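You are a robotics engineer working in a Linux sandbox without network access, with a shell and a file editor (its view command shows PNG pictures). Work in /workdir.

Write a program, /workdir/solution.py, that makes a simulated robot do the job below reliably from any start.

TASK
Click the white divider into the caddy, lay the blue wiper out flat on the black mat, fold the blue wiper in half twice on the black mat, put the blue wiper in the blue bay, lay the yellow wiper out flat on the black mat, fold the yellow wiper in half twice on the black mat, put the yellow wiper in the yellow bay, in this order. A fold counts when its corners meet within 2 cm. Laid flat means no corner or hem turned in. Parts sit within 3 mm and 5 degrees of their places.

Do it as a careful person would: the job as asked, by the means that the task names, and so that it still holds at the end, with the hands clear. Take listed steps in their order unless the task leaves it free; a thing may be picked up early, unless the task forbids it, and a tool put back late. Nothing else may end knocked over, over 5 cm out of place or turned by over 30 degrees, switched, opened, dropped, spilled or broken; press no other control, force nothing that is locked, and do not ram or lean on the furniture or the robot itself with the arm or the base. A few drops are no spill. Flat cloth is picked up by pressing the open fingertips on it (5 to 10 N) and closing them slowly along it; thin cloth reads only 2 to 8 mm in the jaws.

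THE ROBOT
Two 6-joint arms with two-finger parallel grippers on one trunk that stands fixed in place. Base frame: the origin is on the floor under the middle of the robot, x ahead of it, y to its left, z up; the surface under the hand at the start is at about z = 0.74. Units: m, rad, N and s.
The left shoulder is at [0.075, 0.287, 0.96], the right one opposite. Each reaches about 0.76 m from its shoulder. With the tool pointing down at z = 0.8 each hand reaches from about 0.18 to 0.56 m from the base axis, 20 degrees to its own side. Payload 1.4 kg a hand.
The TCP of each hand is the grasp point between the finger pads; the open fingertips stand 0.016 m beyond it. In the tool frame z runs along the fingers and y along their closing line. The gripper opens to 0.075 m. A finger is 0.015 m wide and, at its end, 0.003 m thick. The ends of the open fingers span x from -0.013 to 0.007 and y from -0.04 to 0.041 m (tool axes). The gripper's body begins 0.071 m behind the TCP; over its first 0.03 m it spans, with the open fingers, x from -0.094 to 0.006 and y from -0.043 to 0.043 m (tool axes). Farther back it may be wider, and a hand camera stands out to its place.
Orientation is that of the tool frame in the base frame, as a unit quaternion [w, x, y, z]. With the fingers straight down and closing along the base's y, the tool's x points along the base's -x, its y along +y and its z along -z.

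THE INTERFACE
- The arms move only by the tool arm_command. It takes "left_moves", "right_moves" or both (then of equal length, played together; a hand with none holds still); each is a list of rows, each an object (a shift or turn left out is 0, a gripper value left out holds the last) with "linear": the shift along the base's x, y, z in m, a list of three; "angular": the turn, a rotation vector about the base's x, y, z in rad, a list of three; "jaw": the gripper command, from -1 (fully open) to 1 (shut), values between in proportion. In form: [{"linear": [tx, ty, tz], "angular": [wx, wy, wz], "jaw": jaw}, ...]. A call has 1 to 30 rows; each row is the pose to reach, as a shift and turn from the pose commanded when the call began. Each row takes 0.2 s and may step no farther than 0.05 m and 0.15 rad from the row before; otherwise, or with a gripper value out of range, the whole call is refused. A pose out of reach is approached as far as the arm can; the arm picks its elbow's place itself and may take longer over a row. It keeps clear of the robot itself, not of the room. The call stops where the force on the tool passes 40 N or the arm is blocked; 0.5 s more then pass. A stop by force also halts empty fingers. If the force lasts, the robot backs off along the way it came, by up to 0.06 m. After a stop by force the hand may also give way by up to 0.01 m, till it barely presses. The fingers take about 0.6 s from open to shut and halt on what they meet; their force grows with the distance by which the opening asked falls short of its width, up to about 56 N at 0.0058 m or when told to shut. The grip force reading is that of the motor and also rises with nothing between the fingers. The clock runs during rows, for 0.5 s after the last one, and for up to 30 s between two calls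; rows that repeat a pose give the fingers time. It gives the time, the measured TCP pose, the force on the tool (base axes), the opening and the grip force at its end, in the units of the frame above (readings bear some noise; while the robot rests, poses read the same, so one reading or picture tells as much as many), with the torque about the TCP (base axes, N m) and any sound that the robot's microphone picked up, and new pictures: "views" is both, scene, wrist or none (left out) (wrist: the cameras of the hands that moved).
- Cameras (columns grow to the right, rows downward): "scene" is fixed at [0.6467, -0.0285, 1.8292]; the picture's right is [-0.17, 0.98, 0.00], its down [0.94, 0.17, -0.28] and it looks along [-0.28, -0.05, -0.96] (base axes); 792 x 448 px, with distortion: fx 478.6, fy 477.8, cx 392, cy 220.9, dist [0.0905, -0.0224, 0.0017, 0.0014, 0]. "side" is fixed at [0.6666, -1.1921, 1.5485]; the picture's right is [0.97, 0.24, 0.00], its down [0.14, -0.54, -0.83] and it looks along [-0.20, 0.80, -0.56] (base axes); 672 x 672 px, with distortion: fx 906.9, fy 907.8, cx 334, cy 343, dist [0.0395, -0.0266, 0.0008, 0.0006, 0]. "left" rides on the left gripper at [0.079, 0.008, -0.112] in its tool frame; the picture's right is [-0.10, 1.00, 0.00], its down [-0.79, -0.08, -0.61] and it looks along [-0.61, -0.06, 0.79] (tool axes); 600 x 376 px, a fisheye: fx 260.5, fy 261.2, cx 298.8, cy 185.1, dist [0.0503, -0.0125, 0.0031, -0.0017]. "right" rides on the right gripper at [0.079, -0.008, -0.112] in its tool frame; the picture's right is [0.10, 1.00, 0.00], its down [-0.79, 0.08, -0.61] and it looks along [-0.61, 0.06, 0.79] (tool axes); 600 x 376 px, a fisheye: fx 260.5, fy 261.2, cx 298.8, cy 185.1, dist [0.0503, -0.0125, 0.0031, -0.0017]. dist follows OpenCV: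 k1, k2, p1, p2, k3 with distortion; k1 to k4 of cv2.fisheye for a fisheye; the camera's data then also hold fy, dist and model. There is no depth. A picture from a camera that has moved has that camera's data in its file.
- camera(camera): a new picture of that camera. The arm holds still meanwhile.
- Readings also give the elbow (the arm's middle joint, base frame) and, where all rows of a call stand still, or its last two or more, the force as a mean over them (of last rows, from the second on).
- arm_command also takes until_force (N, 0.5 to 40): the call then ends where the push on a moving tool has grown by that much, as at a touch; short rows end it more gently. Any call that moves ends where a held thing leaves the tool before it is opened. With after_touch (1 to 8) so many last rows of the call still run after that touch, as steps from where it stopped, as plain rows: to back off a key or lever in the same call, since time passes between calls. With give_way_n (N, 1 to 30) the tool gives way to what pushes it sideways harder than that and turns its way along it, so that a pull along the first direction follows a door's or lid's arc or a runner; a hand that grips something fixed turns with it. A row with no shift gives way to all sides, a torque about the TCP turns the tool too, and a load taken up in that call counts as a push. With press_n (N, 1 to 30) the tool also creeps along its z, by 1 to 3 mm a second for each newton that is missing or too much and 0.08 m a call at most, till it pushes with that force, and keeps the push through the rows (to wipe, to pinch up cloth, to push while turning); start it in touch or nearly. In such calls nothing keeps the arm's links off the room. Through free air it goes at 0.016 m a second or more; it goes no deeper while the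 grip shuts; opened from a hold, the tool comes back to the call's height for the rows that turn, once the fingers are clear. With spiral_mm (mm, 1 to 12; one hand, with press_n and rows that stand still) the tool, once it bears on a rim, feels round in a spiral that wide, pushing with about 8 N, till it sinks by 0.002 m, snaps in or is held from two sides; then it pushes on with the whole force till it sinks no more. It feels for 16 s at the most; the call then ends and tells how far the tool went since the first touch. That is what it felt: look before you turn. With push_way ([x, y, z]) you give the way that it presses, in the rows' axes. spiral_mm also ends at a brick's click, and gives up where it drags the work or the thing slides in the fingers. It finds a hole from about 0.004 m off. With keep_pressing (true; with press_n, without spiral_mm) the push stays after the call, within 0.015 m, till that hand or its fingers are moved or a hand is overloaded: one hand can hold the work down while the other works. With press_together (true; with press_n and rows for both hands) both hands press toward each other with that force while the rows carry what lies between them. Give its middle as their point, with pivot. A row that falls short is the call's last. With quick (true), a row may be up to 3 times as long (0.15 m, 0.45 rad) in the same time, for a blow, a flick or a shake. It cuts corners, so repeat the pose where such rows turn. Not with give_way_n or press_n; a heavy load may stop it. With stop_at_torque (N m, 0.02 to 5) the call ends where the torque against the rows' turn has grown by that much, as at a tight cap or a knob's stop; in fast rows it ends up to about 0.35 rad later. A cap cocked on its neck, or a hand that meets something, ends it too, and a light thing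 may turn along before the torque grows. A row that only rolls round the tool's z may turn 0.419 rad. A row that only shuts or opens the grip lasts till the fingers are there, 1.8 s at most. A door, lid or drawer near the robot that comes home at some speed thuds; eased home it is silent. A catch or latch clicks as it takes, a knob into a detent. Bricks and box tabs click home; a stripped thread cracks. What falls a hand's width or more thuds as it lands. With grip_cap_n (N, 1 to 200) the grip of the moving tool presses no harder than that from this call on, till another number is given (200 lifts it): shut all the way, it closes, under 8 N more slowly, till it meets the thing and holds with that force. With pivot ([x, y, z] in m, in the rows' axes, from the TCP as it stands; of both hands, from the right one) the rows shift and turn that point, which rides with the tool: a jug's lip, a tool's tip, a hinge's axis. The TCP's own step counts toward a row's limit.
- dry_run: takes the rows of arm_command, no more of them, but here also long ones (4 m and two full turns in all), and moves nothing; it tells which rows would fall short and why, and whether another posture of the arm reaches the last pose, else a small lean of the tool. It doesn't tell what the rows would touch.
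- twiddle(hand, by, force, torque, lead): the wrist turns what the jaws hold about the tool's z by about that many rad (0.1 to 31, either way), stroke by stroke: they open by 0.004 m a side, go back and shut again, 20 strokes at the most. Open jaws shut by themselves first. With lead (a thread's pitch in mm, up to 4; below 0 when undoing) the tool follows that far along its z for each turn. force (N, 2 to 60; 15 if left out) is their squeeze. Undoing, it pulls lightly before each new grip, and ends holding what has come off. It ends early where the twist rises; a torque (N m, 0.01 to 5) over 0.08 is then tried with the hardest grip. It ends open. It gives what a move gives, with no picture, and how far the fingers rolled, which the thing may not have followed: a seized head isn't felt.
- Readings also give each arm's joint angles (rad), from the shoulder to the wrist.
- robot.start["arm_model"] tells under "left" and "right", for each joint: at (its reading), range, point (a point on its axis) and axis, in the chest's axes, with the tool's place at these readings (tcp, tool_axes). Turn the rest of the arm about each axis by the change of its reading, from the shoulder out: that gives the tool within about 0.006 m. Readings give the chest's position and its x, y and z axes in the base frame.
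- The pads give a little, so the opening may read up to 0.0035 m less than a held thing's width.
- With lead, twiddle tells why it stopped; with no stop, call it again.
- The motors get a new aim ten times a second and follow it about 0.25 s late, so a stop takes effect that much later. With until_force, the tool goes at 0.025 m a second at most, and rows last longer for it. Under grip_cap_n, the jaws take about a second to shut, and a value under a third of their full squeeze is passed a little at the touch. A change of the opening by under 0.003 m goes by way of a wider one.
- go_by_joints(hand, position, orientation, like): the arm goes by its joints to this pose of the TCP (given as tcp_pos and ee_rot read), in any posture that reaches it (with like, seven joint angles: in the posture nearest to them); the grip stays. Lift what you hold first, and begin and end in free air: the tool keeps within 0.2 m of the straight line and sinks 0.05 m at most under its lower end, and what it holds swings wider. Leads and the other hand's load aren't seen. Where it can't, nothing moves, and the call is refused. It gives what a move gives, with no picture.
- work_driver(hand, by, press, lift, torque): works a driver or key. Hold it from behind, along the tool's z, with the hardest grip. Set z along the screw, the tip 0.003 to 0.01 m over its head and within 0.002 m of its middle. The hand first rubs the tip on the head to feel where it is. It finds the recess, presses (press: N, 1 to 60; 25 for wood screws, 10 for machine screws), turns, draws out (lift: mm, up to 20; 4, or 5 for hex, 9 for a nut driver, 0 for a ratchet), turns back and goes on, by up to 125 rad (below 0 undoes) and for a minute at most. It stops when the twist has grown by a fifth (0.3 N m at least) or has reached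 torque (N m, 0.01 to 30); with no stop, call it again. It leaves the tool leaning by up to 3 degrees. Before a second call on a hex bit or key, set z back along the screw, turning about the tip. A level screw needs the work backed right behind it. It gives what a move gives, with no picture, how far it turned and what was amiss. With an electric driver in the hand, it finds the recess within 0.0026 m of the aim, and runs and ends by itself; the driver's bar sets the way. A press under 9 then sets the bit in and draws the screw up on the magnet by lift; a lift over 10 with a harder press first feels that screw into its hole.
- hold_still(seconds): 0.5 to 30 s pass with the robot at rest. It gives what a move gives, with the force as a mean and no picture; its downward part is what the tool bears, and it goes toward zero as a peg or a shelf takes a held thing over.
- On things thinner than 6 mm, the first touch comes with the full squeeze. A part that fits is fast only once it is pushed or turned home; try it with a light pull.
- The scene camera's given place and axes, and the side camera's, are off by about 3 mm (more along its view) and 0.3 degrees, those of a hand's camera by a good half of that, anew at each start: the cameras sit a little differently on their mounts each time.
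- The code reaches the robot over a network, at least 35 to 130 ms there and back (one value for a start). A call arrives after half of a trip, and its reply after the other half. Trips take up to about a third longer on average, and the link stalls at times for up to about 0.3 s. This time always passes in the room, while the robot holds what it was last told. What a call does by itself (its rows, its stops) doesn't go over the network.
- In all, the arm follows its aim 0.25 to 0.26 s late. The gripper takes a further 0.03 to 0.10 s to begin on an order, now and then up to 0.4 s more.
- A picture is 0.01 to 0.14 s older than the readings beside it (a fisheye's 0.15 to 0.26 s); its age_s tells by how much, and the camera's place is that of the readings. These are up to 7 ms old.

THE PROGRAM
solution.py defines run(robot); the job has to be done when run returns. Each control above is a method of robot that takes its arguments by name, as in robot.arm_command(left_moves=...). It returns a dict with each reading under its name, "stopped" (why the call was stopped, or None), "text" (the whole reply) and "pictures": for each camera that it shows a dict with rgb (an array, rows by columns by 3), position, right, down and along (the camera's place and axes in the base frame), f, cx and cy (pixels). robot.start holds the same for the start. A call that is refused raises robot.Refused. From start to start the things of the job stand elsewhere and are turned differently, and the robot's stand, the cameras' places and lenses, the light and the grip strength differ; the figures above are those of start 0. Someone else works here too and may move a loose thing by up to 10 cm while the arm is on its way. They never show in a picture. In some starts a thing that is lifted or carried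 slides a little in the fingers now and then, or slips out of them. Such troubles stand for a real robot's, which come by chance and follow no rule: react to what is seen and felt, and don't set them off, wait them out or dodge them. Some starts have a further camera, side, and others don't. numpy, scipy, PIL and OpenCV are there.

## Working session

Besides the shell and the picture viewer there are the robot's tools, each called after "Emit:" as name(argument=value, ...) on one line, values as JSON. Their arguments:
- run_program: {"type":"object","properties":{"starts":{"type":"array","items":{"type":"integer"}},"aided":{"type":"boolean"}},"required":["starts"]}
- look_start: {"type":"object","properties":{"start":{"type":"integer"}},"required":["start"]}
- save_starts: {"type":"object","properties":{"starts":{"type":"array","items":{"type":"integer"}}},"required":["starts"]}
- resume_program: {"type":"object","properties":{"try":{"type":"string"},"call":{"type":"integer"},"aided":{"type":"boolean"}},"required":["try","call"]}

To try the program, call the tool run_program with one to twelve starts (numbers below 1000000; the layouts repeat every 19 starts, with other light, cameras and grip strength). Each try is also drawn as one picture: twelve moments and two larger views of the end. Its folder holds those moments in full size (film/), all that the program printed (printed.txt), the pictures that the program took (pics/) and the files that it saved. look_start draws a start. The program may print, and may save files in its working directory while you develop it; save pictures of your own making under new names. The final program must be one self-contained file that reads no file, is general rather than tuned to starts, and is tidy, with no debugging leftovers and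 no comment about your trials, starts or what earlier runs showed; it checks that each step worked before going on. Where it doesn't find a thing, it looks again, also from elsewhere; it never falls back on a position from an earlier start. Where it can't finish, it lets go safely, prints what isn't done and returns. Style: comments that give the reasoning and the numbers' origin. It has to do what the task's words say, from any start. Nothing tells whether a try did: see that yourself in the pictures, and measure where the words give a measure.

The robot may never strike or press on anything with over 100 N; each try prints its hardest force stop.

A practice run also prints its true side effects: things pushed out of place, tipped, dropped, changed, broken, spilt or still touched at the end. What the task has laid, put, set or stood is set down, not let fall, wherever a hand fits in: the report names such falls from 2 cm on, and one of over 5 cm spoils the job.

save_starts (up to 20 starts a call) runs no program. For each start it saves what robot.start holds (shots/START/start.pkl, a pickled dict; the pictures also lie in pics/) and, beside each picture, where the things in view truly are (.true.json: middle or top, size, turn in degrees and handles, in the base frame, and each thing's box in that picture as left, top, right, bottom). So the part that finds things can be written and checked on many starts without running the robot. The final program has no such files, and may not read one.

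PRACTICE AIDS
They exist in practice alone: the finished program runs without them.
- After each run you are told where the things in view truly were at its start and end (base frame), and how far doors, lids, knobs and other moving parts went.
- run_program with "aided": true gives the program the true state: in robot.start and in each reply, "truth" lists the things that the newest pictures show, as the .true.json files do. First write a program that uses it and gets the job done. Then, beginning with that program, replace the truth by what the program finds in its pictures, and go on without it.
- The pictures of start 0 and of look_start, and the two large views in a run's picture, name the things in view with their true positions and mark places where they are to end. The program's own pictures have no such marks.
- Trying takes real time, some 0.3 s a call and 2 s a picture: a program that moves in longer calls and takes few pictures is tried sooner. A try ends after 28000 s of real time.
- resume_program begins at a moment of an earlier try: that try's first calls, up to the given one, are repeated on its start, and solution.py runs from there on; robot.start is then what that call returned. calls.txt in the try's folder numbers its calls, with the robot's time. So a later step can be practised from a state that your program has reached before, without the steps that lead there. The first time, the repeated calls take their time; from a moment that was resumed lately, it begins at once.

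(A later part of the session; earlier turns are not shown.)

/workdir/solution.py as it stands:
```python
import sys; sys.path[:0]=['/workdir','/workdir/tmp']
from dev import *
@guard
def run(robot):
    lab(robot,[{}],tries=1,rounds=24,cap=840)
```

```bash
cd /workdir; python3 an.py notes+flats 289; python3 tmp/pin4.py 289
```

```text
09:00:09
220 done 2 sees [7, 4] Folding: its corners do not meet
221 done 1 sees [7, 11] Laying blue : it is not in fingers x2
222 done 0 sees [14, 0] Folding: it is not in fingers; Giving up: it is not in fingers
223 done 2 sees [10, 6] 
224 done 2 sees [7, 9] 
226 done 1 sees [11, 7] Laying blue : it is not in fingers
227 done 2 sees [7, 8] 
228 done 1 sees [10, 5] 
229 done 2 sees [7, 4] 
230 done 1 sees [5, 9] Divider: it does not go into slots
233 done 1 sees [20, 0] Laying blue : it is not in fingers; Folding: its corners do not meet
236 done 2 sees [9, 4] Laying blue : it is not in fingers x2; Folding: its corners do not meet
220: (29)T(42)H(k6 b22 w4 s-13)30(k0 b24 w3 s-7)S(k0 b22 w3 s7)30(k1 b26 w3 s11)21(k0 b20 w3 s10) // (32)T(63)H(k15 b18 w11 s5)21(k5 b19 w6 s3) // 
221: (30)H!(29)H!(28)H(k15 b20 w9 s-21)30(k1 b16 w3 s-9)S(k3 b18 w3 s11)30(k0 b17 w3 s9) // (36)T(61)H(78)H(82)T(k36 b19 w11 s12)30(k24 b17 w9 s9)21(k20 b18 w6 s9)21(k1 b16 w3 s-2)S(k14 b16 w9 s11)30(k1 b18 w4 s4)21(k3 b18 w4 s3) // 
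222: (29)H(k11 b46 w31 s4)H(k26 b92 w31 s9)H(k14 b91 w30 s4)H(k15 b90 w30 s8)S(k13 b88 w31 s-5)H(k7 b83 w24 s2)H(k79 b38 w50 s26)T(k43 b39 w33 s27)H(k38 b33 w26 s15)H(k19 b29 w16 s9)21(k10 b26 w13 s15)30(k9 b26 w12 s12)21(k6 b26 w9 s9) // 
223: (30)T(41)H(k42 b36 w37 s12)H(k24 b20 w14 s-10)21(k7 b22 w5 s-7)S(k23 b24 w6 s19)30(k12 b24 w9 s12)21(k10 b22 w7 s9)21(k14 b26 w8 s10)30(k10 b26 w9 s9) // (35)T(83)H(k12 b22 w8 s1)30(k5 b20 w5 s2)S(k6 b20 w6 s-3)30(k7 b20 w5 s0) // 
224: (27)T(40)H(k4 b19 w4 s-12)30(k0 b17 w4 s-7)S(k1 b18 w4 s6)30(k0 b19 w3 s7)21(k-1 b19 w4 s5) // (31)T(49)H(k13 b24 w6 s-2)21(k4 b25 w2 s-3)30(k3 b26 w3 s-5)21(k3 b25 w2 s-4)S(k4 b26 w3 s8)30(k4 b24 w4 s6)21(k5 b24 w3 s3) // 
226: (28)H(76)H(82)H!(68)H(k8 b19 w17 s-11)30(k1 b20 w4 s-3)S(k4 b26 w6 s0)30(k4 b26 w3 s-1)21(k1 b26 w4 s0)30(k2 b26 w3 s0)21(k-1 b26 w3 s1) // (30)T(64)H(78)H(k15 b17 w8 s-1)30(k1 b17 w4 s-6)S(k5 b17 w4 s0)30(k2 b19 w4 s4) // 
227: (28)T(46)H(k17 b20 w9 s-13)30(k1 b16 w4 s-6)S(k8 b16 w4 s6)30(k7 b17 w3 s7)21(k2 b15 w4 s3) // (31)T(42)H(75)H(k11 b22 w9 s-5)30(k5 b22 w6 s-4)S(k5 b20 w7 s-2)30(k5 b20 w6 s-2)21(k7 b20 w7 s-2) // 
228: (31)T(33)S(31)H(62)H(k26 b36 w37 s-7)H(k26 b34 w34 s-4)H(k11 b19 w8 s-1)30(k2 b20 w5 s-5)S(k6 b20 w7 s6)30(k4 b24 w7 s9) // (32)T(61)H(71)H(73)H(k11 b20 w7 s1)30
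229: (30)T(42)H(k33 b59 w16 s-23)H(k5 b19 w4 s-4)21(k2 b22 w3 s-4)S(k5 b18 w4 s9)30(k3 b18 w5 s8) // (35)T(56)H(k12 b19 w5 s15)21(k5 b18 w2 s6) // 
230: (30)H(k12 b17 w4 s-14)30(k3 b17 w2 s-6)S(k5 b17 w3 s8)30(k1 b18 w3 s7) // (31)T(63)H(k18 b32 w15 s7)21(k4 b32 w6 s6)30(k12 b28 w10 s1)30(k11 b28 w9 s3)219(k2 b34 w5 s3)30(k13 b30 w10 s-1)21(k3 b32 w6 s3) // 
233: (30)T(30)H(65)H(77)H(83)H(k35 b22 w22 s-5)30(k20 b34 w16 s-12)21(k33 b22 w20 s-16)21(k37 b21 w19 s-19)H(k25 b34 w12 s-7)21(k29 b31 w17 s-13)H!(k28 b32 w19 s-4)30(k9 b24 w8 s-10)S(k43 b32 w18 s14)30(k27 b26 w10 s3)H(k16 b24 w12 s7)30(k14 b30 w8 s4)21(k17 b28 w13 s6)21(k20 b28 w15 s9)30(k14 b32 w9 s5) // 
236: (26)T(41)H!(40)H!(40)H(43)H(77)H(k37 b34 w14 s21)30(k17 b26 w14 s12)21(k3 b21 w12 s8) // (32)T(61)H(k14 b20 w6 s7)21(k3 b20 w3 s2) // 
0 220b.1 o1 sh  8 a  1 |  1  15 L276 g56 d  2   4 e  2   7 | -2  16 L285 g57 d  4  10 e -2  -2 |aim  9   9 lag  2  -2 m  9   0 =13/12 bay 11
0 220y.1 o1 sh  3 a  1 |  1  17 L285 g56 d  3   2 e  0   4 |  0  17 L280 g57 d  4   5 e  3  -2 |aim  3   2 lag  2  -2 m  2   4 =10/7 bay 7
0 221b.1 o1 sh  8 a  0 | -1  14 L285 g9  d  2   7 e  2   7 | -1  17 L286 g56 d  1   6 e -2  -2 |aim  2   5 lag  3  -1 m  2   6 =13/10 bay 10
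0 223b.1 o1 sh 16 a  0 | -6  15 L273 g53 d 18  20 e 17  19 | -1  14 L280 g53 d  1   1 e  1   5 |aim 13  12 lag  2   0 m 12   7 =32/28 bay 29
0 223y.1 o1 sh  6 a  0 |  0  16 L282 g53 d  2  -1 e  1  -2 |  1  16 L284 g53 d  1   3 e -3  -1 |aim  1   4 lag  1  -2 m -1   3 =7/5
0 224b.1 o1 sh  8 a  1 | -2  16 L287 g55 d  1   7 e  1   6 |  1  18 L288 g55 d  1   5 e -4  -1 |aim  2   2 lag  1  -2 m  2  -2 =8/6 bay 8
0 224y.1 o1 sh  8 a  0 | -5  19 L280 g55 d 12   6 e  7  10 |  1  17 L286 g55 d  1   3 e -2   0 |aim  6   5 lag  1  -3 m  6   3 =17/12
0 226b.1 o1 sh 11 a -1 | -1  18 L280 g6  d  5  -4 e  1   1 |  6  13 L280 g52 d -8  13 e -4  -4 |aim  3   3 lag  3  -2 m  6   1 =12/8 bay 11
0 227b.1 o1 sh  4 a -1 | -1  15 L284 g14 d  2  -2 e  1  -2 |  2  16 L286 g7  d  5   8 e -2   0 |aim  1   3 lag  1  -2 m  2  -1 =9/3 bay 12
0 227y.1 o1 sh  2 a  0 |  1  14 L284 g59 d  2   2 e  1   2 |  2  17 L285 g59 d  0   2 e -2   0 |aim -1   5 lag  2   0 m  0  -1 =8/2
0 228b.1 o1 sh 16 a  0 | -6  19 L279 g7  d 11  23 e 10  25 |  4  16 L282 g56 d  3  10 e  0  -2 |aim  9  12 lag  1  -1 m 11  12 =31/29 bay 26
0 229b.1 o1 sh  6 a  1 |  1  17 L286 g58 d  4  -1 e  1   2 |  0  16 L287 g6  d -1   2 e -4   0 |aim  4   1 lag  3  -2 m  8   1 =13/10 bay 15
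0 229y.1 o1 sh  9 a  0 |  0  18 L285 g7  d  2   5 e  0   6 |  1  16 L283 g57 d  2  10 e -2  -4 |aim  0   0 lag  1  -1 m -5  10 =16/15
0 230b.1 o1 sh 12 a  0 |  0  17 L283 g8  d  1   9 e -1  10 | -1  17 L286 g8  d  2   9 e -3  -4 |aim  0   3 lag  2  -3 m -3   0 =14/10 bay 12
0 233b.1 o1 sh 13 a  0 | -4  20 L274 g55 d 11   9 e  8  17 |  5  15 L275 g10 d -6  12 e-10  -1 |aim  8   9 lag  3   0 m 10   6 =26/24
0 236b.1 o0 sh  0 a  1 |  7  18 L273 g58 d-30  10 e-28  17 |  2  17 L281 g59 d  6  21 e -8  -5 |aim 20   3 lag  0  -3 m 13   5 =32/32 bay 37
0 236y.1 o1 sh  5 a  1 |  0  16 L284 g59 d  6   3 e  4   5 |  1  16 L283 g7  d  3   5 e -2   0 |aim  4   3 lag  2  -3 m  4   6 =12/11
```

```bash
cd /workdir; ls parts; wc -l parts/*; cat build.py; cat dev.py
```

```text
10_geometry.py
20_landmarks.py
30_arms.py
40_bench.py
50_divider.py
60_outline.py
70_handling.py
75_flat.py
80_fold.py
85_stow.py
  132 parts/10_geometry.py
  100 parts/20_landmarks.py
  346 parts/30_arms.py
  187 parts/40_bench.py
  208 parts/50_divider.py
  146 parts/60_outline.py
  225 parts/70_handling.py
  241 parts/75_flat.py
   95 parts/80_fold.py
  189 parts/85_stow.py
 1869 total
"""Concatenate the parts into a self-contained solution.py."""
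import glob,re,sys
s=''.join(open(f).read() for f in sorted(glob.glob('/workdir/parts/*.py')))
s=''.join(l for l in s.splitlines(True) if not re.match(r'\s*(print\("TEST|DEBUG\()',l))
s=re.sub(r'\n{4,}','\n\n\n',s).rstrip()+'\n'
open('/workdir/solution.py','w').write(s); compile(s,'s','exec'); print(len(s.splitlines()),'lines; long:',sum(len(l)>100 for l in s.splitlines()))
"""Development layer: loads the parts, logs to log.txt, keeps the truth."""
import glob, time, os, re, builtins, pickle, traceback
for _f in sorted(glob.glob('/workdir/parts/*.py')): exec(compile(open(_f).read(),_f,'exec'))
A=np.array
np.set_printoptions(suppress=True,linewidth=200,precision=4)
_log=None
def print(*a):
    global _log
    if _log is None: _log=open('log.txt','w')
    builtins.print(*a,file=_log,flush=True)
TRUTH={}
class Spy:
    def __init__(s,robot): s.r=robot; s.start=robot.start; s.Refused=robot.Refused; s.n=0; s.t=robot.start.get('t',0); s.keep(robot.start)
    def keep(s,r):
        for x in r.get('truth',[]): TRUTH[x['name']]=x
    def __getattr__(s,name):
        def f(**kw):
            t0=time.time(); r=getattr(s.r,name)(**kw); s.n+=1; s.keep(r)
            if name=='arm_command':
                who='/'.join(x.name for x in traceback.extract_stack()[:-1] if x.name not in('play','g','<module>','_run_code','_run_module_as_main','run','move'))[-26:]
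                o=''
                for h in HANDS:
                    if h+'_moves' in kw: o+=' | %s %s F%s gap %.1f g%.0f'%(h[0],r[h+'_tcp_pos'],r.get(h+'_mean force',r[h+'_force']),r[h+'_finger_gap']*1e3,r[h+'_grasp_force'])
                print('#%d %s t%.0f(+%.1f)'%(s.n,who,r['t'],r['t']-s.t)+o); s.t=r['t']
                for l in r['text'].split('\n'):
                    if not l.startswith(('t:','left_','right_','chest','left joints','right joints','stops so far')): print('      >>',l[:170])
            return r
        return f
_learn=Hand.learn
def learn(s,tip,turn,e,sp):
    g=s.error(tip,turn); _learn(s,tip,turn,e,sp); n=s.error(tip,turn)
    print('   look',s.name[0],np.degrees(n[:3]).round(1),(n[3:]*1e3).round(1),'change',np.degrees(n[:3]-g[:3]).round(1),((n-g)[3:]*1e3).round(1),'sd %.1f'%(np.sqrt(np.diag(sp)[3:].max())*1e3))
Hand.learn=learn
def guard(f):
    def g(robot):
        try: f(Spy(robot))
        except Exception: print(traceback.format_exc()); builtins.print('EXC')
    return g
def seed(): return int(re.search(r'start(\d+)',os.getcwd()).group(1))
def own(name): return A(TRUTH[name+' wiper']['own_corners'])
def show(n):
    t=TRUTH.get(n+' wiper')
    if t: print('   TRUTH',n,t['own_corners'],t['lies_open'],t['top_z'])
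_n=[0]
def save(im,label=''):
    im=np.ascontiguousarray(np.clip(im,0,255).astype(np.uint8)); cv2.putText(im,label,(4,im.shape[0]-6),0,0.45,(255,255,255),1)
    _n[0]+=1; cv2.imwrite('s%03d.png'%_n[0],im[:,:,::-1]); print('SNAP',_n[0],label)
import json
def d_mask(f,name):
    v=(f[...,2]-f[...,0])/(f[...,2]+f[...,0]+20); return v>0.25 if name=='blue' else v<-0.38
def runno(): return int(re.search(r'(\d+)_start',os.getcwd()).group(1))
def must(ok):
    if not ok: raise Trouble('short')
def fix_start(robot):
    if 'arm_model' not in robot.start: robot.start['arm_model']=pickle.load(open('/workdir/shots/%d/start.pkl'%(seed()%19),'rb'))['arm_model']
def spread(C): return max(norm(A(p)-q) for p in C for q in C)*1e3
HOOK={}
def DEBUG(what,s,*a):
    if what in HOOK: HOOK[what](s,*a)
LAST=[None]; _ov=Workplace.overview
def ov(s): LAST[0]=_ov(s); return LAST[0]
Workplace.overview=ov
def rec(s,label,im=None,**kw):
    t=TRUTH.get('%s wiper'%s.colour); _n[0]+=1; d=dict(i=_n[0],l=label,col=s.colour,call=s.arms.robot.n,t=s.arms.reply['t'],gap=[s.arms.gap(h) for h in HANDS],sq=[s.arms.squeeze(h) for h in HANDS],**kw)
    if t: d.update(C=A(t['own_corners'])+s.bench.mat-TRUTH['black mat']['top'],open=t['lies_open'],top=t['top_z'])
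    if im is not None: d['im']='p%03d.jpg'%_n[0]; cv2.imwrite(d['im'],np.clip(im,0,255).astype(np.uint8)[...,::-1],[1,92])
    with open('rec.jsonl','a') as f: f.write(json.dumps(d,default=lambda x:np.round(x,4).tolist())+'\n')
    print('REC',_n[0],label)
def keep(s,c,label):
    pickle.dump((dict(c,rgb=np.clip(c['rgb'],0,255).astype(np.uint8)),dict(TRUTH),s.bench.__dict__),open('k%03d_%s_%s.pkl'%(_n[0],s.colour,label),'wb'))
def top(s,m=None,r=0.25,px=300):
    m=s.bench.mat+[0,0.03+0.15*(s.outline is not None and s.outline.middle[1]>s.bench.mat[1]+0.2),0] if m is None else m
    v=TopView(LAST[0],m-r,m+r,0.746,2*r/px); im=np.clip(v.rgb,0,255).astype(np.uint8)
    if s.colour+' wiper' in TRUTH:
        for p in own(s.colour)+s.bench.mat-TRUTH['black mat']['top']: cv2.circle(im,tuple(np.round(v.cell(p)).astype(int)),1,(255,0,0),-1)
    return im
_see=Handling.see
def see(s):
    o=_see(s)
    if isinstance(s,(LayFlat,ShakeOut)): q=Quad(o); rec(s,'see',top(s),share=o.share,sides=q.sides,blunt=q.bluntness,wav=q.waviness,Q=q.corners); keep(s,LAST[0],'see')
    return o
Handling.see=see
def quadrec(l,r): return lambda s,q:(rec(s,l,top(s,q.middle,r),share=s.outline.share,sides=q.sides,blunt=q.bluntness,wav=q.waviness,Q=q.corners,angle=q.angle),keep(s,LAST[0],l))
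def wrist(l,h='right',crop=np.s_[20:320,130:470]): return lambda s,*a:rec(s,l,s.arms.picture(h)['rgb'][crop]*1.3,tip=s.arms.where(h)[0])
def _scooped(s,G):
    for h in G:
        if s.arms.gap(h)<0.0008 or isinstance(s,Stow): rec(s,'scoop_'+h[0],s.arms.picture(h)['rgb'][20:320,130:470]*1.3)
def sidepic(s,l,h='right'):
    rec(s,l,s.arms.picture(h)['rgb'][0:376,60:540]*1.3,tip=s.arms.where(h)[0])
    try: c=s.arms.picture('side'); t=s.arms.where(h)[0]; x,y=np.clip(project(c,at(t,(t[2]+0.74)/2)+[0.05,0,0]),110,560).astype(int); rec(s,l+'S',c['rgb'][y-110:y+110,x-110:x+110]*1.3)
    except Exception: pass
def swung(s,h,cam,k):
    im=cam['rgb']*1.3; cv2.circle(im,tuple(project(cam,at(k,0.7455)).round().astype(int)),2,(255,0,0),-1); rec(s,'swung',im[:,60:540],tip=cam['hand'][0],k=k); keep(s,cam,'swung')
def _pinching(s,poses):
    if isinstance(s,Fold):
        for h in HANDS: rec(s,'pinching_'+h[0],tip=s.arms.where(h)[0],yaw=tool_angles(s.arms.where(h)[1]))
HOOK.update(flat=quadrec('flat',0.19),fold1=lambda s,h:rec(s,'fold1',hand=h,tip=s.arms.where(h)[0]),swung=swung,down=lambda s,h:rec(s,'down',tip=s.arms.where(h)[0]),fold2=quadrec('fold2',0.12),scooped=_scooped,
    pinching=_pinching,wall=wrist('wall'),under=wrist('under'),stow=lambda s,c,oh:(rec(s,'stow',top(s,s.bay+[0,0.15,0],0.28),oh=oh,bay=s.bay),keep(s,c,'stow')))
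HOOK['aim']=lambda s,r,l:rec(s,'aim',r=r,left=l)
HOOK['in']=lambda s:rec(s,'in')
HOOK['hung1']=lambda s:rec(s,'hung1')
whole=run
def lab(robot,variants,**kw):
    """the variant goes by start and colour"""
    P.update(most=0.2,tries=1,rounds=14,stows=5); P.update(kw); base=dict(P); w=Workplace(robot); DividerStep(w).run()
    for k,col in enumerate(BAYS):
        i=(seed()+k*(1+seed()//len(variants)%max(len(variants)-1,1)))%len(variants); P.update(base); P.update(variants[i]); print('VARIANT',col,i)
        try:
            if P['tries']>1: fold_neatly(w,col)
            else:
                LayFlat(w,col).run()
                try: Fold(w,col).run()
                except Trouble as t:
                    print('Folding:',t)
                    if 'corners' not in str(t): raise
            Stow(w,col).run(); print('Done:',col)
        except Trouble as t: print('Giving up:',t); return
def bed(robot,cls,col='blue',**kw):
    fix_start(robot); P.update(kw); s=cls(Workplace(robot),col)
    if col=='yellow': s.bench.empty_bays.remove('blue')
    return s
T0=time.time()
class TimeError(Exception): pass
def ov(s):
    if time.time()-T0>P.get('cap',1140): raise TimeError()
    LAST[0]=_ov(s); return LAST[0]
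Workplace.overview=ov
```

```bash
cd /workdir; cat parts/80_fold.py
```

```text
class Fold(Handling):
    """Both folds, from one grip on the middles of the side hems.

    Lifted by these, the wiper's halves hang equally long and are drawn out on the mat as a strip.
    Then one hand lets go, and the other swings its end of the crease half a turn round the
    wiper's middle: that half of the strip rolls over like a cone and trails onto the other.
    So no finger comes near the corners, where a grip would shift the plies and curl them for good.
    """

    STUB = PINCH / 2 - 0.004  # how far the pinched ridge reaches beyond the fingertips' place

    def run(self):
        quad = Quad(self.see())
        self.STUB = P["pinch"] / 2 - 0.004
        DEBUG("flat", self, quad)
        crease = self.on_mat(BETWEEN_HANDS - [0.015, 0, 0], WIPER_SIDE / 2, WIPER_SIDE)
        crease[0] -= WIPER_SIDE / 4 - 0.01
        swinging, other = "right", "left"

        def pose(name, place, angle):
            if name == other:
                return self.hand[name].leaning(place, tool(angle - 90 * SIDE[name], 15))
            bearing = self.hand[name].bearing(place)
            twist = np.clip(angle + 90 * SIDE[name] - bearing, -P["twist"], P["twist"])
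            return self.hand[name].leaning(place, tool(bearing + twist, P["tilt"]))

        ends = {"left": [2, 3], "right": [0, 1]}
        middles = {name: quad.corners[ends[name]].mean(0) for name in HANDS}
        across = heading(middles["left"] - middles["right"])
        self.pinch({name: pose(name, self.surface(middles[name] - SIDE[name] * MARGIN * toward(across)), across - 90)
                    for name in HANDS},
                   {name: [(quad.corners[i], quad.outs[i]) for i in ends[name]] for name in HANDS})

        def path(*stations):
            return {name: [pose(name, crease + [ahead, SIDE[name] * (WIPER_SIDE / 2 - MARGIN + 0.004), height], 0)
                           for ahead, height in stations] for name in HANDS}

        drop = WIPER_SIDE / 2 - 0.01
        self.arms.rise(HANDS, 0.06, speed=0.08)
        self.carry(path((drop - 0.03, drop + 0.025), (drop + 0.12, drop + 0.02)), speed=0.08, rest=4)
        DEBUG("hung1", self)
        self.carry(path((drop + 0.04, drop - 0.012), (drop - 0.02, drop - 0.04), (0.02, 0.014),
                        (0, 0.007)), speed=0.07, views="wrist")
        tips = {name: self.arms.look(name)["hand"][0] for name in HANDS}
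        self.let_go([other], 0.035)
        self.work.park([other], views="scene")
        goal = self.aim(tips[swinging])
        DEBUG("fold1", self, swinging)
        self.swing(swinging, tips[swinging], tips[other], goal)
        self.check()

    def aim(self, held):
        """Where the held end has to come down, so that the strip's two far corners meet."""
        outline = Outline.find(self.arms.picture("scene"), self.bench, self.colour)
        right, left = Quad(need(outline, "it is out of sight")).corners[1:3]
        ahead = heading(left - right) - 90
        # Any slack between fingers and corner is partly drawn out by the swing.
        length = mix((right - held) @ toward(ahead), WIPER_SIDE / 2 - self.STUB, 0.5)
        DEBUG("aim", self, right, left)
        return left - spun([length + P["over"], P["in"], 0], ahead)

    def swing(self, name, start, end, goal):
        arms, hand, sense = self.arms, self.hand[name], -SIDE[name]
        ahead, radius = heading(end - start) - 90 * sense, norm(end - start) / 2 - P["slack"]
        middle, first_yaw = at((start + end) / 2, MAT_Z), tool_angles(arms.where(name)[1])[0]

        def pose(angle, shift=0.0):
            height = np.interp(angle, [0, 20, P["down"], 180], [0.01, P["H"], P["H"], P["low"]])
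            out = np.sqrt(radius ** 2 - (height - 0.01) ** 2)
            place = (middle - self.STUB * toward(ahead) + shift
                     + spun([self.STUB * toward(angle)[0], -sense * out, height], ahead + sense * angle))
            yaw = mix(first_yaw, ahead + 90 * sense, angle / 180)
            return hand.leaning(place, lean(tool(yaw, mix(P["tilt"], P["tilt2"], angle / 180)), yaw + 90 * sense, P["roll"] * min(angle / 90, 1)))

        self.carry({name: [pose(angle) for angle in range(0, 136, 15)]}, speed=0.06, views="wrist")
        cam = arms.look(name)
        shift = np.clip(at(goal - pose(180)[0], 0), -0.03, 0.03)
        print("TEST shift", (shift * 1e3).round())
        DEBUG("swung", self, name, cam, goal)
        self.carry({name: [pose(angle, shift) for angle in (150, 160, 170, 180)]}, speed=0.05, rest=2)
        DEBUG("down", self, name)
        arms.stay([name], [0.012, 0.024, 0.024])
        self.withdraw(name)

    def check(self):
        quad = Quad(self.see())
        DEBUG("fold2", self, quad)
        need(quad.sides.max() < WIPER_SIDE / 2 + 0.012 and quad.bluntness[2] < 0.028
             and quad.waviness < 0.005 and self.outline.share > 0.23, "its corners do not meet")


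P = dict(pforce=7, iron=0, inset=0.045, still=1, pinch=0.04, twist=108, tilt=-5, tilt2=0, slack=0.004, down=155, H=0.05, low=0.018, roll=42, look=1, over=0.004, off=0.016, tipbite=0.036, skew=-1, spring=0.004,
         slope=0.45, askew=32, lift=0.004, sroll=(50, 40, 20), far=0.054,
         tries=5, shear=0.006, arm=0.12, tgap=0.03, tforce=3, detour=0, rounds=40, **{"in": 0.008})
```

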